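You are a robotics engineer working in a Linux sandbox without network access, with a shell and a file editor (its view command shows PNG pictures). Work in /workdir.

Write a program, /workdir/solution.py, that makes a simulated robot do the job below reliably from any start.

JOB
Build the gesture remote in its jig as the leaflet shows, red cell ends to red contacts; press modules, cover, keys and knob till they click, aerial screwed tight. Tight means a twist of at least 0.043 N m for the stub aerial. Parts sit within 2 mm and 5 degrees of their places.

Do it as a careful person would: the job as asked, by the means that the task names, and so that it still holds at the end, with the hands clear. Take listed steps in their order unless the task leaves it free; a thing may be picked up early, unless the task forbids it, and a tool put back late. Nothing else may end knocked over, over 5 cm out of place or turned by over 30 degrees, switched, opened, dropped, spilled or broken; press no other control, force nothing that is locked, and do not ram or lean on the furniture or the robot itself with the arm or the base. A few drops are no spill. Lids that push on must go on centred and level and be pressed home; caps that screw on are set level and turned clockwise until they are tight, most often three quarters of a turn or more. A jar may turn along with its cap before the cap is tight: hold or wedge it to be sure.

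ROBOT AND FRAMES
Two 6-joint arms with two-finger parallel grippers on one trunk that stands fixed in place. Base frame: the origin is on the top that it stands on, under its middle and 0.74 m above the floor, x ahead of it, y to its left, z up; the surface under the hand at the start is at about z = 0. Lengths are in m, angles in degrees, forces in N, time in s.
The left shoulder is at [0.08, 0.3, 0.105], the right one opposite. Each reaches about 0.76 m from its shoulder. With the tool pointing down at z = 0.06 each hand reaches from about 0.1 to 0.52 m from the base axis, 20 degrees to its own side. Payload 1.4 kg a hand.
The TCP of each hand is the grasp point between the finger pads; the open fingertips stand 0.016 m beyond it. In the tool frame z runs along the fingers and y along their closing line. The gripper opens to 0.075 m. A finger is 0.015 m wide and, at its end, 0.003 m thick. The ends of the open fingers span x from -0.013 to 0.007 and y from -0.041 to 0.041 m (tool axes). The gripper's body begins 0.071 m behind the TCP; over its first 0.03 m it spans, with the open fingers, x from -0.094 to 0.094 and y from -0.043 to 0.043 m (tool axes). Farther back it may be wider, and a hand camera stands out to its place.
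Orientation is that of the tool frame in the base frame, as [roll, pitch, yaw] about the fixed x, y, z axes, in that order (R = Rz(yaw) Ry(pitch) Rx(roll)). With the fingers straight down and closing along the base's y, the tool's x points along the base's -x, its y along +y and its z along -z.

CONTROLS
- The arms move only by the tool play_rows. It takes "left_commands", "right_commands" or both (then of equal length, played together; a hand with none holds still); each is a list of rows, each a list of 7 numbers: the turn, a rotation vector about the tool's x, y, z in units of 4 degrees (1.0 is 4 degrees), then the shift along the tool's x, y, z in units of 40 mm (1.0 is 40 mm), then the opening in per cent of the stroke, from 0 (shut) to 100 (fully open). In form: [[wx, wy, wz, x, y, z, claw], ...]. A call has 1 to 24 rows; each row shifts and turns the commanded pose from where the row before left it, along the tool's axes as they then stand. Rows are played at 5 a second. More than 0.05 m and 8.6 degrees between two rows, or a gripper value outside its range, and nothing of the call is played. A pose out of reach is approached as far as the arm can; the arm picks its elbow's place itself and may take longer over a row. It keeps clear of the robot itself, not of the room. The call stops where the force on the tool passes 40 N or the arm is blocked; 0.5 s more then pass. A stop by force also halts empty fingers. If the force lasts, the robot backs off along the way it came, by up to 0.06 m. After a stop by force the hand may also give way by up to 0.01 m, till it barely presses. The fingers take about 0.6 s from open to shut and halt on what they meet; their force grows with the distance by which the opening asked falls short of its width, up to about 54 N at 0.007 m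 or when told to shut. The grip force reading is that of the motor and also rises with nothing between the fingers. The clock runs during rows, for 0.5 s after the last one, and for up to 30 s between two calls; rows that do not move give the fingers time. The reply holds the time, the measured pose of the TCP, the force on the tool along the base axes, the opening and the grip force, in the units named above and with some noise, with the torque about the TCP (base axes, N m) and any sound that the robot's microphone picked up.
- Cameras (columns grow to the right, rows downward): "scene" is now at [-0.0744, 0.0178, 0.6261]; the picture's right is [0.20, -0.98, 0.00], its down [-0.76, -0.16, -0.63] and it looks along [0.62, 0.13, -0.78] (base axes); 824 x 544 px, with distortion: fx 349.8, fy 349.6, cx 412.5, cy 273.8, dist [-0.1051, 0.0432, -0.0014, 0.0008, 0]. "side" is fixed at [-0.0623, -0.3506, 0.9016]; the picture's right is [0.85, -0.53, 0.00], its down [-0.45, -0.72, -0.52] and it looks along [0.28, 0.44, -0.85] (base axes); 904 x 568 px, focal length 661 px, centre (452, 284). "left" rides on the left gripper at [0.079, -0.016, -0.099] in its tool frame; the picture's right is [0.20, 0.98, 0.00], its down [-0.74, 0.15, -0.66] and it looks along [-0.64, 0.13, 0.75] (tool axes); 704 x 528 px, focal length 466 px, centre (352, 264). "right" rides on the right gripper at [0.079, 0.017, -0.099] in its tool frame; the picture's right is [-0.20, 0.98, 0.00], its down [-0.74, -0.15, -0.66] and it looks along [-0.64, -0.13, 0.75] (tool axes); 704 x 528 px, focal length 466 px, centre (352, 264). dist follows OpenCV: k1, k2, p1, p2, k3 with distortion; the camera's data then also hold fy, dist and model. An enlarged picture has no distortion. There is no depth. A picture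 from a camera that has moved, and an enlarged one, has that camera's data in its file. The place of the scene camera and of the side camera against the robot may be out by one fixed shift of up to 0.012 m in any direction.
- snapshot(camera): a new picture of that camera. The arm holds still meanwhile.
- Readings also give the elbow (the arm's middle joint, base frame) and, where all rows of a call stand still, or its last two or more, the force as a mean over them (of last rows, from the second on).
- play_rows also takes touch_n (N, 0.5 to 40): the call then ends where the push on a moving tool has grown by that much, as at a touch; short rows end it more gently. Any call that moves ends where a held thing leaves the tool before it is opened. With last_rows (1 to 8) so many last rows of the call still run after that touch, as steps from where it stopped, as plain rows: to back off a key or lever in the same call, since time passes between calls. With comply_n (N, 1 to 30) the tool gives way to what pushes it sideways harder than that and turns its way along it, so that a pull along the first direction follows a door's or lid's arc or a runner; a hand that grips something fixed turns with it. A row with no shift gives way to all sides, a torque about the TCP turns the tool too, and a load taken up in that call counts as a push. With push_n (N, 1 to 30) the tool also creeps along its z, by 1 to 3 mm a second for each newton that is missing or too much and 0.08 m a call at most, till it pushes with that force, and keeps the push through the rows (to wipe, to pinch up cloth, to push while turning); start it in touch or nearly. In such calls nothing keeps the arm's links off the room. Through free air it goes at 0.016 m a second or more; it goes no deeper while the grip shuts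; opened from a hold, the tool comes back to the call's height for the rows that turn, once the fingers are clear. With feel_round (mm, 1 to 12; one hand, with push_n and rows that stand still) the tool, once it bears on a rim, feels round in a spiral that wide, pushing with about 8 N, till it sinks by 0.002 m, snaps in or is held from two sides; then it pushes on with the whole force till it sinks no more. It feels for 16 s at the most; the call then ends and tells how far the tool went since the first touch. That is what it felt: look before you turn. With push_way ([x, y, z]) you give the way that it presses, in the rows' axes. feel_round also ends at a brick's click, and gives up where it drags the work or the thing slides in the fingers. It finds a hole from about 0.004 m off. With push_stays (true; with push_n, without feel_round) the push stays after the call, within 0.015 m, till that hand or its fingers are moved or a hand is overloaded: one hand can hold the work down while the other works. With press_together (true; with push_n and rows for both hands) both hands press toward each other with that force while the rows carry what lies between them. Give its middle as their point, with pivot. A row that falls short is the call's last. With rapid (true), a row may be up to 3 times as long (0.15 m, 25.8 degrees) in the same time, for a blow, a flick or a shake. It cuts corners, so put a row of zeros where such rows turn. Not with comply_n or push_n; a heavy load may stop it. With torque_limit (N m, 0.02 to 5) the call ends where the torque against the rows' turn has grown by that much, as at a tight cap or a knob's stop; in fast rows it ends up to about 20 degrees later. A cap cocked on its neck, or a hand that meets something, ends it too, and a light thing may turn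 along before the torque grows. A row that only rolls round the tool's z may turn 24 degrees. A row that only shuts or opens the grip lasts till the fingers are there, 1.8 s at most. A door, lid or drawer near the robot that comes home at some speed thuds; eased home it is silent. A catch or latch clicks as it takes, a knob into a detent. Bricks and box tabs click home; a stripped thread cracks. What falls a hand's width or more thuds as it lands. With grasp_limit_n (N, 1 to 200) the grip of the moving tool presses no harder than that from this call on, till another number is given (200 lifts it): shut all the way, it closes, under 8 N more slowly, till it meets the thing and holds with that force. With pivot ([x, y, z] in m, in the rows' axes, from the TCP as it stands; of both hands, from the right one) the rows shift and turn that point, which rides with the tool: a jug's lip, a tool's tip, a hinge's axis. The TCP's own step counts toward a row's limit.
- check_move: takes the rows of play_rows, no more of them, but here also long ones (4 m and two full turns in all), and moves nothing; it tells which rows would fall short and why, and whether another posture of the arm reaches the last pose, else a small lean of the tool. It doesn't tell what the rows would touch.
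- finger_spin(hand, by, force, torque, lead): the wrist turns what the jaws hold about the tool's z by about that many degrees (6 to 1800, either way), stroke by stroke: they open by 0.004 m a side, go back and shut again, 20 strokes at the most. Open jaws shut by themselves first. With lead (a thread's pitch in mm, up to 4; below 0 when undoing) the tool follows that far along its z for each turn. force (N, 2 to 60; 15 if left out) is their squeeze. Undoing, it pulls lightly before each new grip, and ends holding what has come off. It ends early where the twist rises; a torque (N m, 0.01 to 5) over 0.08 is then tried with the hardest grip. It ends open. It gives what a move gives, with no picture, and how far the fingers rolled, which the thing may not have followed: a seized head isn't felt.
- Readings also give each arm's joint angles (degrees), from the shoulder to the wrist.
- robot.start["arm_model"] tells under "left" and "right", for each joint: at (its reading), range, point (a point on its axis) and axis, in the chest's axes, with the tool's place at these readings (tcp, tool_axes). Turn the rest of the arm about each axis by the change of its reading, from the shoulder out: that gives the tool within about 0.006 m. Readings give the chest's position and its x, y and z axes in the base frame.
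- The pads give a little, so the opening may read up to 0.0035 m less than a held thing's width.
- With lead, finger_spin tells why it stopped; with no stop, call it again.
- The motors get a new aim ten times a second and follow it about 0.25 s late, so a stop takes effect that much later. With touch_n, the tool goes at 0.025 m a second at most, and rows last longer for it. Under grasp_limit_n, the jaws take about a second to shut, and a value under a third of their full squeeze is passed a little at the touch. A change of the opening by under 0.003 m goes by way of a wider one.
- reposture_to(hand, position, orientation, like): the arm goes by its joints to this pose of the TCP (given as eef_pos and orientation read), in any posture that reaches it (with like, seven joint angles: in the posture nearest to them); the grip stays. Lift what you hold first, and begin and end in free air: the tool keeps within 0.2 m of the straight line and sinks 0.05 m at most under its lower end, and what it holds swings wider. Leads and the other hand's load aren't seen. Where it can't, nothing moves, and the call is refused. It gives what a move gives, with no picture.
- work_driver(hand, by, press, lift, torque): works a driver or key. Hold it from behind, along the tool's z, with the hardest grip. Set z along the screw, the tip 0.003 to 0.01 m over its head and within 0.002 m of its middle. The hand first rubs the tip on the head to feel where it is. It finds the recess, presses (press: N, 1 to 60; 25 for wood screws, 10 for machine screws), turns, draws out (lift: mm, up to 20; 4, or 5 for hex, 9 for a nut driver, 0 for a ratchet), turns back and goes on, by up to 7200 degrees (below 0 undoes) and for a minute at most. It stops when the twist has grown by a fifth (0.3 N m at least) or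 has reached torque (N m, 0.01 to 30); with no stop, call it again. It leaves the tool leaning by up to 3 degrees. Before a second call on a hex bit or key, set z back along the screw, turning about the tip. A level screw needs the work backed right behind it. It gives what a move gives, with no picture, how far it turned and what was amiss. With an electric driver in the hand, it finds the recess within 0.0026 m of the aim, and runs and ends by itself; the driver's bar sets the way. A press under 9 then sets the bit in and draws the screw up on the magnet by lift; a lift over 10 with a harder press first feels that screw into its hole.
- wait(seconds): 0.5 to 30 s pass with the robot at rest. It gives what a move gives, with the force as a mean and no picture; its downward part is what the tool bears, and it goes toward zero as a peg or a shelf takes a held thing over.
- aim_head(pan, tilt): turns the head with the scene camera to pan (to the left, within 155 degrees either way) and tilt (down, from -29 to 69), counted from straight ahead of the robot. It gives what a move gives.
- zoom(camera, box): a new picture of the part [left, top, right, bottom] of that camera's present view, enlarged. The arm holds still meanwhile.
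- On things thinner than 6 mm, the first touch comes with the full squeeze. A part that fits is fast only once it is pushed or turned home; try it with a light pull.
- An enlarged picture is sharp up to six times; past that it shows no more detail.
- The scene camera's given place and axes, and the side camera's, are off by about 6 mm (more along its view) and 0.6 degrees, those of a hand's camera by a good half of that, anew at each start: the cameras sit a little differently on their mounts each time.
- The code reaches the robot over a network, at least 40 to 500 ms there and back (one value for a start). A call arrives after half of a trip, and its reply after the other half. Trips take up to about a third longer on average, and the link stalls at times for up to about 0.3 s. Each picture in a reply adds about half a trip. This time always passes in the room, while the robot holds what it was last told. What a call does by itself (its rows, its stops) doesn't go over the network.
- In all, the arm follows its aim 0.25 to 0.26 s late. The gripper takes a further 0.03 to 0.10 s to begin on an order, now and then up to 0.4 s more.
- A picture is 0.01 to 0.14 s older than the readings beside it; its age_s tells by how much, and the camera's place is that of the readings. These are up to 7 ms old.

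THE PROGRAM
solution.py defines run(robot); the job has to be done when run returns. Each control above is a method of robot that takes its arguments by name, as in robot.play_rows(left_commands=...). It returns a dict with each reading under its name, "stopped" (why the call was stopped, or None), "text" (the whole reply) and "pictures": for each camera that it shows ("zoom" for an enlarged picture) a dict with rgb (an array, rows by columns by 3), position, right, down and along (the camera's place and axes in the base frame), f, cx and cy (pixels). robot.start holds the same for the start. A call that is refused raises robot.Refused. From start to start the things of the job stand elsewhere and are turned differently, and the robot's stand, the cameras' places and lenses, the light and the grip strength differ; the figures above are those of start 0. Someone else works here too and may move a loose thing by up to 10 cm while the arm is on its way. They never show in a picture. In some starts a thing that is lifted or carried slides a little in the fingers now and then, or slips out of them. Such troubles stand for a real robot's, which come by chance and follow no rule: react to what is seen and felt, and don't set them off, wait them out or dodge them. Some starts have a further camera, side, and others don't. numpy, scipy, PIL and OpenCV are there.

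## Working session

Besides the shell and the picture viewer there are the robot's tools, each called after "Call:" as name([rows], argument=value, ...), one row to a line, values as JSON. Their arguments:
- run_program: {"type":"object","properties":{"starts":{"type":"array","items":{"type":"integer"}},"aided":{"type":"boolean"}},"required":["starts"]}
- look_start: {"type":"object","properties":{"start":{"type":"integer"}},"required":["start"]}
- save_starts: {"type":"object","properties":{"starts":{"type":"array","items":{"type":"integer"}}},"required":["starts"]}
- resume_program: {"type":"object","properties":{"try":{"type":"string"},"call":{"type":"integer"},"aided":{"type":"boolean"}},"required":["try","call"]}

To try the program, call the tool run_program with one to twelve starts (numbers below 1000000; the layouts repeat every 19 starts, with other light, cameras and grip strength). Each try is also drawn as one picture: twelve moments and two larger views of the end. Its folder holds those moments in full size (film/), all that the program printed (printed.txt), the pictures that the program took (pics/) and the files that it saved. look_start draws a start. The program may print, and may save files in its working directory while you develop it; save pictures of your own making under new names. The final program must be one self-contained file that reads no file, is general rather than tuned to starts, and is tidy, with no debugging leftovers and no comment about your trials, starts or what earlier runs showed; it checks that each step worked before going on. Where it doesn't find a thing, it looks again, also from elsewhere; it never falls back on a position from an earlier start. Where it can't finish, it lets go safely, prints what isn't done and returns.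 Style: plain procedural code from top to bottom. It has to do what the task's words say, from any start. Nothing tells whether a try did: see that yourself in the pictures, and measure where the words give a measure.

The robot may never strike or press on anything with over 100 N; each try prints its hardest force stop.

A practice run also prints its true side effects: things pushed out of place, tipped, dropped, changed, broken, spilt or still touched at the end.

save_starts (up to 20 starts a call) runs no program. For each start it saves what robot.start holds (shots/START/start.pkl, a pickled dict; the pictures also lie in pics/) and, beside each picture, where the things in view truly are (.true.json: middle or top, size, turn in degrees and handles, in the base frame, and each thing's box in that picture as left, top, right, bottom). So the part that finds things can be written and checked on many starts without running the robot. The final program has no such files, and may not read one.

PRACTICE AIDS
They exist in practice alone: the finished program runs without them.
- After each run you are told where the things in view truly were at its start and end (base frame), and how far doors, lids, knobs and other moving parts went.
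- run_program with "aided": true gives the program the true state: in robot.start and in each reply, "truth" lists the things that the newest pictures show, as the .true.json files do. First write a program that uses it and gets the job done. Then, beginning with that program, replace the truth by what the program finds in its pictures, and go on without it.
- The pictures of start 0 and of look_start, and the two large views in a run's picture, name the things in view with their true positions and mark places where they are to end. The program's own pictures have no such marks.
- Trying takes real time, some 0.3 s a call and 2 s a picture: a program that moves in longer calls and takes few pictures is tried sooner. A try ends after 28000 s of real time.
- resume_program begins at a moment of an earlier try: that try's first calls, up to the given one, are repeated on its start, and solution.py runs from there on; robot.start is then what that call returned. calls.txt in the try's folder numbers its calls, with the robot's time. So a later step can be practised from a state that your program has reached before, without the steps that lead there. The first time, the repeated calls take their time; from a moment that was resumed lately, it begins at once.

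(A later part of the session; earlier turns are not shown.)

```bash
            rows.append(np.r_[np.degrees(rotation_vector(D[:3, :3])) / 4, D[:3, 3] / 0.04])
    return rows


def play(job, arm, rows, still=0, **options):
    rows = [[float(x) for x in row] + [arm['claw']] for row in list(rows) + [np.zeros(6)] * still]
    arm['parked'] = False
    for first in range(0, len(rows), 24):
        reply = note_readings(job, job['robot'].play_rows(**{arm['side'] + '_commands': rows[first:first + 24]}, **options))
        log_reply(job, arm, reply, rows, options)  #DEV
        if reply['stopped']:
            break
    return reply


def glide(job, arm, T, still=1, stride=0.04, **options):
    return play(job, arm, rows_through(arm, [command_for(arm, T)], stride), still, **options)


def settle(job, arm, T, within=0.6, tries=3):
    """Correct the hand till it stands within so many mm of a pose."""
    for _ in range(tries):
        mm, degrees = apart(hand_pose(arm), T)
        if mm < within and degrees < 1.5 * within:
            break
        glide(job, arm, T, still=2)


def set_opening(arm, width):
    arm['claw'] = float(np.clip(width / 0.075 * 100, 0, 100))


def lifted(arm, q, floor, pull):
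    """Joint angles with the tool at least that high and drawn in, leaning it outward as far as the wrist needs."""
    T = forward(arm, q)
    across = turn(UP, np.degrees(q[:, 0])) @ ASIDE
    spots = T[:, :3, 3] + np.clip(floor - T[:, 2, 3], 0, None)[:, None] * UP - pull[:, None] * np.cross(across, UP)
    trials = joints_for(arm, pose(spots, turn(across, -np.arange(0, 62, 2.0)[:, None]) @ T[:, :3, :3]))
    fits = joint_room(trials) >= np.minimum(joint_room(q) - 0.01, 1.0)
    return np.where(fits.any(0)[:, None], trials[fits.argmax(0), np.arange(len(q))], q)


def load_points(arm):
    """Points on the hand and what it holds, in the tool frame."""
    points = hand_points(np.eye(4), max(arm['opening'], arm['claw'] * 0.00075 * (arm['held'] is None)), 0.0)[::3]
    if arm['held'] is None:
        return points
    shape = arm['held']['shape']
    grid = np.stack(np.meshgrid(*[np.linspace(a, b, int((b - a) / 0.025) + 2) for a, b in zip(shape['low'], shape['high'])]), -1)
    return np.vstack([points, carry(arm['in hand'], grid.reshape(-1, 3))])


def route(job, arm, goal):
    """Joint angles on a way up, across and down to the goal's, clear of everything."""
    start = joints_for(arm, arm['read'])
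    ends = forward(arm, np.array([start, goal]))
    mm, degrees = apart(*ends)
    far = mm > 60 or degrees > 30
    chart = widened(height_map(fixed_things(job) + loose_things(job, arm['held']), np.array([0.2, 0.0]), 0.8, 0.005), 0.012)
    share = np.linspace(0, 1, int(max(mm / 25, np.degrees(np.abs(goal - start)).max() / 5)) + 2)
    between, points, best = start + share[:, None] * (goal - start), load_points(arm), (np.inf, None)
    for floor in np.arange(ends[:, 2, 3].min(), 0.27, 0.015):
        for pull in (0, 0.04, 0.08):
            if 10 * (floor + pull) < best[0]:
                way = lifted(arm, between, floor, pull * np.clip(3 * np.sin(np.pi * share), 0, 1))
                swept = carry(true_pose(arm, way), points)
                sunk = np.maximum(heights_at(chart, swept) + 0.012, 0.072 * far) - swept[..., 2]
                cost = 10 * (floor + pull) + 100 * np.clip(sunk.max(1), 0, 0.02).sum()
                best = min(best, (cost, way), key=lambda pair: pair[0])
    rise = [lifted(arm, np.array([q] * 4), np.linspace(z, forward(arm, top)[2, 3], 5)[:4], np.zeros(4))
            for q, z, top in [(start, ends[0, 2, 3], best[1][0]), (goal, ends[1, 2, 3], best[1][-1])]]
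    return np.vstack([rise[0], best[1], rise[1][::-1]])


def thinned(commands):
    """The poses without those that a single row can pass by."""
    kept = [commands[0]]
    for here, then in zip(commands[1:], commands[2:]):
        mm, degrees = apart(then, kept[-1])
        legs = np.diff([kept[-1][:3, 3], here[:3, 3], then[:3, 3]], axis=0)
        if mm > 39 or degrees > 7.9 or np.linalg.norm(np.cross(*legs)) > 0.004 * max(mm * MM, 0.002):
            kept.append(here)
    return kept[1:] + [commands[-1]]


def travel(job, arm, T):
    """Take the hand to a pose by a safe way, with the other arm parked."""
    if apart(hand_pose(arm), T)[0] > 60:
        arm['fix'] = np.eye(4)
    goal = joints_for(arm, command_for(arm, T))
    for _ in range(3):
        reply = play(job, arm, rows_through(arm, thinned(forward(arm, route(job, arm, goal)))), 1)
        mm, degrees = apart(hand_pose(arm), T)
        if mm < 20 and degrees < 6:
            return settle(job, arm, T, 2.5)
        log(job, 'travel fell short', mm, degrees, reply['stopped'])  #DEV
    raise RuntimeError('the %s hand did not get through' % arm['side'])


def park(job, arm, swing=80):
    """Put an arm aside, out of the other's way and the scene camera's."""
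    if arm['parked'] != swing:
        facing = swing * arm['outward']
        travel(job, arm, tool_pose(arm['foot'] + turn(UP, facing) @ [0.23, 0, 0.16], facing, 15))
        arm['parked'] = swing


def take_turn(job, arm):
    """Clear the bench for this arm."""
    for other in job['arms']:
        if other is not arm and other['parked'] != 80:
            park(job, other)


E
cat > src/50_views.py <<'E'
# ---------------------------------------------------------------- cameras, and where they truly are

MAT_TINT = np.log([COLOURS['mat'][0] / COLOURS['mat'][1], 1, COLOURS['mat'][2] / COLOURS['mat'][1]])
GROUND = make_shape(TABLE)


def arm_of(job, camera):
    return next((arm for arm in job['arms'] if arm['side'] == camera), None)


def camera_now(job, camera):
    arm, eye = arm_of(job, camera), job['eyes'][camera]
    return hand_pose(arm) @ arm['mount'] @ arm['camera'] if arm else camera_pose(eye['picture']) @ eye['fix']


def zoom_box(job, camera, point, span):
    """The part of a camera's view that shows about that many metres round a point."""
    picture = job['eyes'][camera]['picture']
    x, y, z = carry(inverse(camera_now(job, camera)), point)
    flat, size = np.array([x, y]) / z, np.array(picture['rgb'].shape[1::-1])
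    if picture.get('dist') is not None:
        flat = flat * (1 + picture['dist'][0] * (flat @ flat) + picture['dist'][1] * (flat @ flat) ** 2)
    half = size / 2 * np.clip(span / z * picture['f'] / size[1], 1 / 6, 1)
    centre = np.clip(flat * picture['f'] + [picture['cx'], picture['cy']], half, size - half)
    return [int(round(v)) for v in np.r_[centre - half, centre + half]]


def take_view(job, camera, point=None, span=None):
    """A new view from a camera: the whole of it, or enlarged round a point."""
    arm, eye = arm_of(job, camera), job['eyes'][camera]
    if point is None:
        picture = eye['picture'] = job['robot'].snapshot(camera=camera)['pictures'][camera]
    else:
        picture = job['robot'].zoom(camera=camera, box=zoom_box(job, camera, point, span))['pictures']['zoom']
    view = {**make_view(picture, eye['gain']), 'camera': camera}
    if arm:
        arm['read'] = view['T'] @ inverse(arm['camera'])
        aim_view(job, view)
    else:
        view['T'] = view['T'] @ eye['fix']
    return view


def aim_view(job, view):
    """Put a hand's view where that hand is now known to be, with the hand and its load in front."""
    arm = arm_of(job, view['camera'])
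    view['T'], view['in front'] = camera_now(job, arm['side']), [(make_shape(finger_solids(arm['opening']) + PALM), hand_pose(arm))]


def bench_things(job):
    return [(job['bench shape'], job['bench']), (GROUND, job['bench'])]


def picture_grid(view, count=30):
    return np.stack(np.meshgrid(*[np.linspace(3, size - 4, count) for size in view['size']]), -1).reshape(-1, 2)


def gain_from_mat(colours):
    """The gains that give the mat its known tint, from colours that are mostly the mat's."""
    bright = colours[colours.sum(1) >= np.median(colours.sum(1))] + 1.0
    return np.exp(MAT_TINT - np.median(np.log(bright / bright[:, 1:2]), 0)).astype(np.float32)


def balance_colours(job, view):
    """Learn a camera's colour cast from the mat."""
    grid = picture_grid(view, 50)
    expected = look_along(view, bench_things(job) + loose_things(job) + view['in front'], grid)[4]
    colours = sample(cv2.blur(view['raw'], (5, 5)).astype(np.float32), grid[np.abs(expected - COLOURS['mat']).max(1) < 1])
    greenness = np.log((colours[:, 1] + 1) / (colours[:, 0] + 1))
    if len(colours) > 50:
        view['gain'] = job['eyes'][view['camera']]['gain'] = gain_from_mat(colours[np.abs(greenness - np.median(greenness)) < 0.12])


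def find_bench(job):
    """Find the mat and the jig on it; they fix the frame in which everything else is measured."""
    view = take_view(job, 'scene')
    step = 4 * MM
    x, y = np.meshgrid(np.arange(0.0, 0.72, step), np.arange(-0.8, 0.8, step))
    pixels = project(view, np.stack([x, y, 0 * x + MAT_TOP], -1))
    plan = sample(smooth_image(view, 1.0), pixels) + 1
    usable = in_picture(view, pixels) & (plan.sum(2) > 0.5 * np.median(plan.sum(2)))
    greenness = np.log(plan[..., 1] / plan[..., 0])
    mat_level = np.percentile(greenness[usable], 92)
    is_mat = usable & (np.abs(greenness - mat_level) < 0.12)
    view['gain'] = job['eyes']['scene']['gain'] = gain_from_mat(plan[is_mat])
    evidence = np.where(is_mat, 1.0, np.where(usable & (greenness < mat_level), -1.0, 0.0)).astype(np.float32)
    u, v = np.meshgrid(np.arange(-55, 56) * step, np.arange(-100, 101) * step)
    best = (-np.inf, None)
    for facing in range(-105, -74, 3):
        right, away, _ = np.moveaxis(np.stack([u, v, 0 * u], -1) @ turn(UP, facing) / MM, -1, 0)
        pattern = np.where((np.abs(right) < 340) & (np.abs(away - 15) < 160), 1.0, -1.0)
        pattern[(np.abs(right) < 92) & (np.abs(away) < 60)] = -3.0
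        _, score, _, (column, row) = cv2.minMaxLoc(cv2.matchTemplate(evidence, pattern.astype(np.float32), cv2.TM_CCORR))
        best = max(best, (score, pose([x[0, column + 55], y[row + 100, 0], MAT_TOP], turn(UP, facing))), key=lambda pair: pair[0])
    shape, T = job['bench shape'], best[1]
    T = fit_edges([view], shape, T, [(GROUND, T)], weights=spread(12, 1.2), reaches=(8, 5, 3), count=900)[0]
    close = take_view(job, 'scene', T[:3, 3], 0.2)
    T = coarse_align(close, shape, T, [(GROUND, T)], 25)
    T, share, _ = fit_edges([view, close], shape, T, [(GROUND, T)], weights=spread(12, 1.2), reaches=(6, 4, 3, 2), count=900)
    log(job, 'bench', share, T[:3, 3] / MM, heading(T[:3, 0]))  #DEV
    if share < 0.25:
        return False
    job['bench'] = pose(at_height(view, project(view, T[:3, 3]), MAT_TOP), turn(UP, heading(T[:3, 0])))
    job['eyes']['scene']['fix'] = inverse(view['T'] @ inverse(job['eyes']['scene']['fix'])) @ job['bench'] @ inverse(T) @ view['T']
    return True


def held_things(arm):
    return [] if arm['held'] is None else [(arm['held']['shape'], hand_pose(arm) @ arm['in hand'])]


def locate_hand(job, arm, view, mm=2.0, degrees=0.5, learn=False):
    """Correct where a hand is taken to be, by the bench in its view. Gives the share of the bench's edges that were met."""
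    shape, bench, hand = job['bench shape'], job['bench'], hand_pose(arm)
    others = [(GROUND, bench)] + loose_things(job, arm['held']) + held_things(arm)
    prior = weights_from(spread(mm, degrees), hand[:3, 3] - bench[:3, 3])
    scale = view['f'] / job['eyes'][arm['side']]['picture']['f']
    T = coarse_align(view, shape, bench, others, 70, (-5, -2.5, 0, 2.5, 5)) if mm > 5 else bench
    reaches = [int(r * scale ** 0.7) for r in ((14, 8, 4, 3) if mm > 1 else (6, 3, 2))]
    T, share, weights = fit_edges([view], shape, T, others, bench, prior, reaches, 700)
    log(job, 'locate', arm['side'], share, difference(bench @ inverse(T) @ hand, hand) * DEV_UNITS)  #DEV
    if share > 0.2:
        arm['fix'] = bench @ inverse(T) @ arm['fix']
        aim_view(job, view)
        if learn:
            seen = weights_from(weights - 0.99 * prior, bench[:3, 3] - hand[:3, 3])
            arm['sightings'].append((joints_for(arm, arm['read']), view['T'], loosened(seen, spread(0.5, 0.15))))
    return share


def locate_fingers(job, arm, view):
    """Learn how the camera sits on the hand, from the fingers in its view."""
    hand, fingers = hand_pose(arm), make_shape(finger_solids(arm['opening']))
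    local = {**view, 'T': arm['camera'], 'in front': []}
    known = inverse(arm['mount'])
    if 'mount weights' not in arm:
        arm['mount weights'] = weights_from(spread(3, 0.3), arm['camera'][:3, 3])
        T = coarse_align(local, fingers, known, [], 20)
    else:
        T = known
    T, share, weights = fit_edges([local], fingers, T, [], known, arm['mount weights'], (8, 4, 3))
    log(job, 'fingers', arm['side'], share, difference(T, np.eye(4)) * DEV_UNITS)  #DEV
    if share > 0.12:
        arm['mount'], arm['mount weights'] = inverse(T), loosened(weights, spread(0.7, 0.3))
        aim_view(job, view)


def viewpoint(job, arm, target, swivel=0, pitch=0, lean=0):
    """A pose from which the hand's camera sees a point, as near as can be to the one wished for."""
    wish = np.array([swivel, pitch, lean, 0.08])
    trials = np.stack(np.meshgrid(swivel + np.arange(-60, 61, 20), np.arange(-20, 61, 10), [0, lean],
                                  np.arange(0.08, 0.36, 0.02)), -1).reshape(-1, 4)
    T = tool_pose(target, heading(target - arm['foot']) + trials[:, 0], trials[:, 1], trials[:, 2])
    T = shifted(T, -trials[:, 3:] * (T[:, :3, :3] @ unit(np.array([-0.45, 0, 1]))) - 0.045 * T[:, :3, 0])
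    chart = widened(height_map(fixed_things(job) + loose_things(job, arm['held']), target, 0.5, 0.005), 0.02)
    swept = carry(T, load_points(arm))
    clear = (swept[..., 2] > np.maximum(heights_at(chart, swept) + 0.015, 0.085)).all(1)
    cost = np.where(clear & (joint_room(joints_to_reach(arm, T)) > 4), np.sum(((trials - wish) / [30, 15, 15, 0.05]) ** 2, 1), np.inf)
    if not np.isfinite(cost.min()):
        raise RuntimeError('no place to look from')
    return T[cost.argmin()]


def calibrate_arm(job, arm):
    """Look at the tray from several sides, and at the mat's near corner, to learn the arm's errors."""
    take_turn(job, arm)
    tray, corner = carry(job['bench'], np.array([[0, 0, 10], [-340 * arm['outward'], -145, 0]]) * MM)
    for count, (target, *wish) in enumerate([(tray, 0, 5, 0), (tray, 70, 0, 0), (tray, 20, 30, 18), (tray, -20, 0, -18),
                                             (tray, -70, 0, 0)]):
        set_opening(arm, (0.075, 0.02)[count % 2])
        travel(job, arm, viewpoint(job, arm, target, *wish))
        view = take_view(job, arm['side'])
        if not arm['sightings']:
            balance_colours(job, view)
        locate_fingers(job, arm, view)
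        locate_hand(job, arm, view, *((6, 1.5) if arm['sightings'] else (12, 4)), learn=True)
        log_view(job, 'calibrate', view, bench_things(job)[:1] + view['in front'])  #DEV
        if arm['sightings']:
            calibrate(arm)
        arm['fix'] = np.eye(4)
    log(job, 'errors', arm['errors'] / ERROR_SIZES)  #DEV
    if len(arm['sightings']) < 2:
        raise RuntimeError('the %s hand could not see the tray' % arm['side'])


E
cat > src/60_plan.py <<'E'
# ---------------------------------------------------------------- choosing grips

PICK_GAP, RELEASE_GAP = 2.5 * MM, 1.5 * MM


def goal_of(job, part):
    return job['bench'] @ part['place']


def levelled(part, T):
    """The same pose of a round part, turned about its axis so that its y lies level."""
    if len(part['turns']) < 12:
        return T
    axis = unit(rotation_vector(part['turns'][1, :3, :3]))
    trials = T @ pose(R=turn(axis, np.arange(360.0)))
    return trials[trials[:, 2, 2 if part['kind'] == 'cell' else 0].argmax()] if abs(T[2, :3] @ axis) < 0.9 else T


def grip_costs(job, part, T, fitting):
    """For each arm and each grip: the least cost of taking it with the part at T, and the pose of the part that it goes with."""
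    charts = surroundings(job, carry(T, part['shape']['middle']), part)
    alike = T @ part['turns']
    tools = alike[:, None] @ part['grips']
    usable = (tools[..., 2, 2] < -np.cos(np.radians(52))) & (np.abs(tools[..., 2, 1]) < 0.55) & (part['fitting'] | (not fitting))
    costs = np.full((2,) + usable.shape, np.inf)
    costs[:, usable] = [strain(arm, tools[usable]) + 6 * tools[usable][:, 2, 1] ** 2 for arm in job['arms']]
    usable = np.isfinite(costs).any(0)
    costs[:, usable] += crowding(charts, tools[usable], np.broadcast_to(part['widths'], usable.shape)[usable],
                                 RELEASE_GAP if fitting else PICK_GAP)
    if not fitting:
        for arm, cost in zip(job['arms'], costs):
            mm, degrees = apart(tools[usable], hand_pose(arm))
            cost[usable] += np.minimum(degrees / 60, 0.5) + 0.3 * (mm > 120)
    return costs.min(1), alike[costs.argmin(1)]


def free_spots(job, part, arms):
    """Places on the mat or the table with room to put a part down, handy for the arms; and the headings that fit there."""
    shape, centre = part['shape'], np.array([0.3, 0.0])
    chart = widened(height_map(fixed_things(job) + loose_things(job, part), centre, 0.55, 0.004), 0.008)
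    spots = np.stack(np.meshgrid(np.arange(0.12, 0.5, 0.015), np.arange(-0.4, 0.41, 0.015), [0.0]), -1).reshape(-1, 3)
    right, away, _ = carry(inverse(job['bench']), spots).T / MM
    inside = np.minimum(340 - np.abs(right), 160 - np.abs(away - 15))
    spots[:, 2] = np.where(inside > 0, MAT_TOP, 0.0)
    reach = sum(((np.linalg.norm(spots - arm['foot'], axis=1) - 0.3) / 0.08) ** 2 for arm in arms) + 1.0 * (inside < 0)
    spots, reach = spots[np.abs(inside) > 28], reach[np.abs(inside) > 28]
    found = []
    for margin in (0.03, 0.018, 0.008):
        if shape['radius'] < 0.05:
            half = np.array([1, 1]) * (shape['radius'] + margin)
        else:
            half = shape['high'][:2] + margin / 3
        footprint = np.stack(np.meshgrid(*[np.linspace(-h, h, int(h / 0.006) + 2) for h in half], [0.0]), -1).reshape(-1, 3)
        footprint = footprint[np.linalg.norm(footprint, axis=1) <= (half[0] if shape['radius'] < 0.05 else 1)]
        footprints = carry(turns_about(UP, 24 if shape['radius'] >= 0.05 else 1), footprint)
        for index in np.argsort(reach)[:500]:
            if all(np.linalg.norm(spots[index] - other[0]) > 0.035 for other in found):
                fits = (heights_at(chart, footprints + spots[index]) < spots[index, 2] + 0.5 * MM).all(1)
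                if fits.any():
                    found.append((spots[index], np.resize(fits, 24), (0.03 - margin) * 60))
                    if len(found) % 3 == 0:
                        break
    return found


def tipping(part, up):
    """For the upward directions in a part's frame: how far it would topple, and how far from upright it would then lie."""
    rests = carry(part['turns'], part['rests'])
    if len(part['turns']) > 12:
        axis = unit(rotation_vector(part['turns'][1, :3, :3]))
        off = np.abs(angle_between(up, axis)[..., None] - angle_between(part['rests'], axis))
    else:
        off = angle_between(up[..., None, None, :], rests).min(-2)
    return off.min(-1), angle_between(part['rests'], UP)[off.argmin(-1)]


def put_downs(part, picks):
    """The best ways to set a part down level with the fingers, as near upright as can be: cost, grip, pitch, height, tilt."""
    grip, pitch = [a.ravel() for a in np.meshgrid(np.flatnonzero(np.isfinite(picks)), np.arange(-50, 51, 5.0))]
    tools = tool_pose(np.zeros(3), 0, pitch)
    parts = tools @ inverse(part['grips'][grip])
    topple, tilt = tipping(part, parts[:, 2, :3])
    keep = topple <= {'key': 26, 'knob': 31, 'module': 16, 'cell': 26}.get(part['kind'], 2)
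    grip, pitch, tools, parts, topple, tilt = [a[keep] for a in (grip, pitch, tools, parts, topple, tilt)]
    resting = -carry(parts, part['shape']['corners'])[..., 2].min(1)
    height = np.maximum(resting, 1.5 * MM - carry(tools, HAND[:, :3])[..., 2].min(1))
    cost = (picks[grip] + part['costs'][grip] + (topple / 14) ** 2 + (height - resting) / MM + (pitch / 35) ** 2
            + np.where(tilt > 1, 6 + tilt / 12, 0))
    cost[height - resting > (3.5 if part['kind'] != 'aerial' else 0.5) * MM] = np.inf
    chosen, kinds = [], set()
    for i in np.argsort(cost):
        kind = (pitch[i] // 10, tilt[i], tuple(np.round(part['grips'][grip[i], :3, 1])))
        if np.isfinite(cost[i]) and kind not in kinds and len(chosen) < 10:
            kinds.add(kind)
            chosen.append((cost[i] - (pitch[i] / 35) ** 2, grip[i], pitch[i], height[i], tilt[i]))
    return chosen


def onward_cost(job, part, T, places):
    """The cost of fitting a part from each of the upright poses, leaving aside what lies near it."""
    best = np.full(len(T), np.inf)
    for arm, costs in zip(job['arms'], places + part['costs']):
        grips = [g for g in np.argsort(costs)[:12] if np.isfinite(costs[g])]
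        if grips:
            tools = (T[:, None] @ part['turns'][::max(1, len(part['turns']) // 4)])[:, :, None] @ part['grips'][grips]
            best = np.minimum(best, (strain(arm, tools) + costs[grips]).min((1, 2)))
    return best


def plan_part(job, part):
    """Choose arm and grip to take a part with, and where it goes then: home, or down again for a better grip."""
    if 'fittings' not in part:
        part['fittings'] = grip_costs(job, part, goal_of(job, part), True)
    (places, goals), (picks, poses) = part['fittings'], grip_costs(job, part, levelled(part, part['T']), False)
    costs = picks + 1.5 * places + part['costs']
    a, g = np.unravel_index(costs.argmin(), costs.shape)
    best = {'cost': costs[a, g], 'arm': job['arms'][a], 'grip': g, 'from': poses[a, g], 'to': goals[a, g], 'home': True}
    fitter = job['arms'][places.min(1).argmin()]
    for a, arm in enumerate(job['arms']):
        if best['cost'] < picks[a].min() + 1.5 * places.min() + 3:
            continue
        ways = put_downs(part, picks[a])
        for spot, fits, squeeze in free_spots(job, part, [arm, fitter]) if ways else []:
            charts = surroundings(job, spot, part)
            for cost, g, pitch, height, tilt in ways:
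                tools = tool_pose(spot + height * UP, np.arange(0, 360, 15.0), pitch)
                tools[:, :2, 3] += spot[:2] - carry(tools @ inverse(part['grips'][g]), part['shape']['middle'][None])[:, 0, :2]
                laid = tools @ inverse(part['grips'][g])
                costs = cost + 3 + squeeze + strain(arm, tools) + crowding(charts, tools, np.full(24, part['widths'][g]), PICK_GAP)
                costs[~fits[np.round(heading(laid[:, :3, 0]) / 15).astype(int) % 24]] = np.inf
                if costs.min() > best['cost']:
                    continue
                if tilt < 1:
                    righted = pose(laid[:, :3, 3], np.array([turn_between(T[:3, 2], UP) @ T[:3, :3] for T in laid]))
                    costs += onward_cost(job, part, righted, 1.5 * places)
                else:
                    costs += 1.5 * places.min() + 3 * (tools[:, :3, 0] @ unit(spot - arm['foot'])) ** 2
                if costs.min() < best['cost']:
                    best = {'cost': costs.min(), 'arm': arm, 'grip': g, 'from': poses[a, g], 'to': laid[costs.argmin()],
                            'home': False}
    if not np.isfinite(best['cost']):
        raise RuntimeError('no way to grip the %s' % part['name'])
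    return best


E
cat > dev/hooks.py <<'E'
# dev-only logging
import os, pickle, time, json
DEV_UNITS = np.array([1000, 1000, 1000, 57.3, 57.3, 57.3])
def _fmt(x):
    if isinstance(x, np.ndarray): return '[' + ' '.join('%.1f' % v for v in x.ravel()) + ']'
    if isinstance(x, (float, np.floating)): return '%.2f' % x
    return str(x)
def log(job, *a):
    with open('log.txt', 'a') as f: f.write('%5.0f %4.0f ' % (job.get('time', 0), time.process_time()) + ' '.join(_fmt(x) for x in a) + '\n')
def log_reply(job, arm, r, rows, options):
    job['time'] = r['time']; s = arm['side']; job['ncall'] = job.get('ncall', 0) + 1
    known = ('stopped', 'text', 'time', 'pictures', 'truth', 'chest position', 'chest axes', 'head pan, tilt')
    extra = {k: v for k, v in r.items() if k not in known and not k.startswith(('left_', 'right_')) and 'allow a turn' not in k}
    if r['stopped'] or options or extra:
        log(job, '  reply', s, len(rows), {k: (_fmt(np.array(v)) if isinstance(v, list) else v) for k, v in options.items()}, r['stopped'] or '', extra or '', 'F', np.array(r[s + '_wrist_force']), 'w %.1f' % (r[s + '_grip_width'] * 1000))
def overlay(view,things,others=(),k=1,crop=None,gain=0.75,col=(0,255,255)):
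    im=np.clip(view['raw']*view['gain'],0,255); im=(255*(im/255.)**gain).astype(np.uint8)
    im=cv2.resize(im,None,fx=k,fy=k,interpolation=cv2.INTER_CUBIC); allp=[]
    for i,(sh,T) in enumerate(things):
        e=visible_edges(view,sh,T,list(others)+[t for j,t in enumerate(things) if j!=i]+[t for t in view['in front'] if t[0] is not sh],700)
        if e is None: continue
        P=(project(view,carry(T,e['points']))+.5)*k-.5; allp.append(P)
        for p,pl in zip(P,e['plain']): 
            x,y=np.round(p).astype(int); im[y:y+1+(k>2),x:x+1+(k>2)]=(255,0,255) if pl else col
    if crop and allp:
        P=np.vstack(allp); c=(P.min(0)+P.max(0))/2; h=max(np.ptp(P,axis=0))/2*crop
        im=cv2.getRectSubPix(im,(int(2*h),int(2*h)),tuple(map(float,c)))
    return im
def log_view(job, tag, view, things=(), **more):
    n = job['nview'] = job.get('nview', 0) + 1; os.makedirs('v', exist_ok=True)
    v = dict(view); v['raw'] = cv2.imencode('.jpg', view['raw'], [cv2.IMWRITE_JPEG_QUALITY, 96, cv2.IMWRITE_JPEG_SAMPLING_FACTOR, cv2.IMWRITE_JPEG_SAMPLING_FACTOR_444])[1]
    state = [(p['name'], p['T'], p['done']) for p in job['parts']]
    pickle.dump(dict(tag=tag, view=v, things=list(things), bench=job.get('bench'), parts=state, **more), open('v/%03d_%s.pkl' % (n, tag.replace(' ', '_')), 'wb'))
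    log(job, '  view', n, tag)
E
cat > dev/core.py <<'E'
import sys,os; sys.path.insert(0,'/workdir/dev')
import numpy as np, cv2, pickle, json, time, glob
from scipy.spatial.transform import Rotation
from mont import *
np.set_printoptions(precision=2,suppress=True,linewidth=200)
for _f in sorted(glob.glob('/workdir/src/*.py'))+['/workdir/dev/hooks.py']:
    exec(compile(open(_f).read(),_f,'exec'))
def V(l,gain=(1,1,1)):
    p=dict(l['pic']); p['rgb']=dec(p); return make_view(p,gain)
def LV(f):
    d=pickle.load(open(f,'rb')); d['view']['raw']=cv2.imdecode(d['view']['raw'],1); d['file']=f; return d
def rundir(r,s): return glob.glob(f'/workdir/runs/{int(r):03d}_start{s}*')[0]
def views(r,s,pat='*'): return [LV(f) for f in sorted(glob.glob(rundir(r,s)+f'/v/*{pat}*.pkl'))]
def truth_of(s):
    tr=[json.load(open(f)) for f in glob.glob(f'/workdir/shots/{s%19}/**/*.true.json',recursive=True)]; out=[]
    for x in tr:
        for t in (x if isinstance(x,list) else x.get('things',x.get('truth'))):
            if not any(o['centre']==t['centre'] for o in out): out.append(t)
    return out
E
cat > dev/show.py <<'E'
# usage: show.py run start n1,n2,.. [cols] [width]
from core import *
r,s=sys.argv[1:3]; ims=[];lab=[]
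for n in sys.argv[3].split(','):
    for f in sorted(glob.glob(rundir(r,s)+('/v/%03d_*'%int(n) if n.isdigit() else f'/v/*{n}*'))):
        d=LV(f); ims.append(overlay(d['view'],d['things'])); lab.append(os.path.basename(f)[:-4])
mont(ims,cols=int(sys.argv[4]) if len(sys.argv)>4 else 3,w=int(sys.argv[5]) if len(sys.argv)>5 else 520,labels=lab)
E
cat > build.py <<'E'
# build.py [final | extra dev files...]
import sys,glob,re
src=''.join(open(f).read() for f in sorted(glob.glob('/workdir/src/*.py')))
if sys.argv[1:]==['final']:
    src=''.join(l for l in src.splitlines(True) if '#DEV' not in l).rstrip()+'\n'
else:
    src+=''.join('\n'+open(f).read() for f in ['/workdir/dev/hooks.py']+sys.argv[1:])
open('/workdir/solution.py','w').write(src); compile(src,'solution.py','exec'); print(len(src.splitlines()),'lines')
E
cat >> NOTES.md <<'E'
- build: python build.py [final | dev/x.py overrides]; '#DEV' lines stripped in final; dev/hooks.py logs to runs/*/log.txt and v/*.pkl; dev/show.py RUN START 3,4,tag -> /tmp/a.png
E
cat > dev/t13.py <<'E'
from core import *
cams=pickle.load(open('dev/cams.pkl','rb'))
NAMES={'red-tipped cell':'cell','main board':'board','remote cover':'cover','speed knob':'knob'}
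def from_truth(job,truth):
    for t in truth:
        n=NAMES.get(t['name'],t['name'].replace(' cap','')); p=[p for p in job['parts'] if p['name']==n and p['T'] is None]
        if not p: continue
        p=p[0]; tl=t['tilt']; R=turn(UP,t['yaw'])
        if n=='cell': R=R@turn(ASIDE,tl if tl<50 else 0)
        else: R=R@turn(AHEAD,tl)
        p['T']=pose(t['centre'],R)@pose(-p['shape']['middle'])
    job['parts'][-1]['T']=job['bench']@place_at(-294,-75,0)
def mock(s):
    st=pickle.load(open(f'shots/{s}/start.pkl','rb'))
    job={'arms':[make_arm(st,h) for h in('left','right')],'parts':make_parts(),'bench':cams[s,'scene'][1] if s!=5 else cams[1,'scene'][1]}
    update_bench(job); from_truth(job,truth_of(s)); return job
if __name__=='__main__':
  for s in map(int,sys.argv[1:]):
    job=mock(s); out=[]; t0=time.time()
    for p in job['parts']:
        if p['T'] is None: out.append(p['name']+' unseen'); p['done']=True; update_bench(job); continue
        txt=p['name'][:6]
        for k in range(5):
            try: pl=plan_part(job,p)
            except RuntimeError as e: txt+=' FAIL'; break
            g=p['grips'][pl['grip']]; a=pl['from']@g; b=pl['to']@g
            txt+=' %s%.1f(%.0f,%.0f)'%(pl['arm']['side'][0],pl['cost'],angle_between(a[:3,2],-UP),angle_between(b[:3,2],-UP))
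            if pl['home']: break
            T=pl['to']; top,tilt=tipping(p,T[2,:3]); txt+='>%d'%tilt
            rests=carry(p['turns'],p['rests']).reshape(-1,3); r=rests[angle_between(rests,T[2,:3]).argmin()]
            z=carry(T,p['shape']['corners'])[:,2].min(); z=MAT_TOP if z>.01 else 0
            T=pose(T[:3,3],turn_between(T[:3,:3]@r,UP)@T[:3,:3]); p['T']=shifted(T,UP*(z-carry(T,p['shape']['corners'])[:,2].min()))
        out.append(txt); p['done']=True; update_bench(job)
    print(s,'%.0fs'%(time.time()-t0),' | '.join(out))
E
python dev/t13.py 0 1 2 3
```

```text
0 3s cell l5.8(15,0) | cell l1.0(0,0) | cell l7.3(0,0) | board l0.0(0,0) | screen l2.3(20,20) | tilt m r3.8(0,0)>0 l0.3(0,0) | radio  l4.4(0,0)>0 l1.0(0,0) | buzzer l0.4(0,0) | cover r3.3(0,0)>0 l0.3(0,0) | blue k l0.8(0,0) | purple l0.7(0,0) | yellow l1.2(10,10) | green  l0.4(0,0) | red ke l0.5(0,0) | white  l0.4(0,0) | knob l1.1(10,10) | aerial l0.3(0,0)
1 5s cell l8.2(25,15)>0 r6.9(10,10)>0 l3.7(0,0) | cell l4.2(0,0)>0 l0.8(0,0) | cell l7.7(0,0) | board l0.0(0,0) | screen r2.3(20,20) | tilt m r3.5(0,0)>0 l0.8(0,0) | radio  r2.4(20,20) | buzzer l0.8(0,0) | cover r2.1(20,20) | blue k l1.3(0,0) | purple r1.0(10,10) | yellow l8.2(40,50) | green  r0.9(10,10) | red ke r0.9(0,0) | white  r1.4(10,10) | knob l0.4(0,0) | aerial l4.8(0,0)>0 r2.0(0,0)
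2 3s cell l5.0(0,0) | cell r0.9(0,0) | cell l7.6(0,0) | board l0.2(0,0) | screen r0.7(10,10) | tilt m l0.8(0,0) | radio  r22.3(30,40)>101 r12.5(42,45)>0 r1.0(0,0) | buzzer l0.7(0,0) | cover r1.0(10,10) | blue k r2.2(20,20) | purple r0.9(10,10) | yellow r0.9(0,0) | green  r0.5(0,0) | red ke r0.4(0,0) | white  r0.5(0,0) | knob l0.8(0,0) | aerial l3.4(0,0)>0 r0.7(0,0)
3 3s cell l3.7(0,0) | cell r2.1(16,20) | cell l7.9(0,0) | board l0.0(0,0) | screen l0.6(0,0) | tilt m l1.1(10,10) | radio  r14.4(43,45)>0 l1.0(0,0) | buzzer l8.9(40,40)>0 l0.3(0,0) | cover r1.3(10,10) | blue k l0.6(0,0) | purple l0.7(0,0) | yellow r2.0(0,0) | green  r8.8(50,40) | red ke r1.0(10,10) | white  l0.5(0,0) | knob l1.1(0,0) | aerial l0.7(0,0)
```

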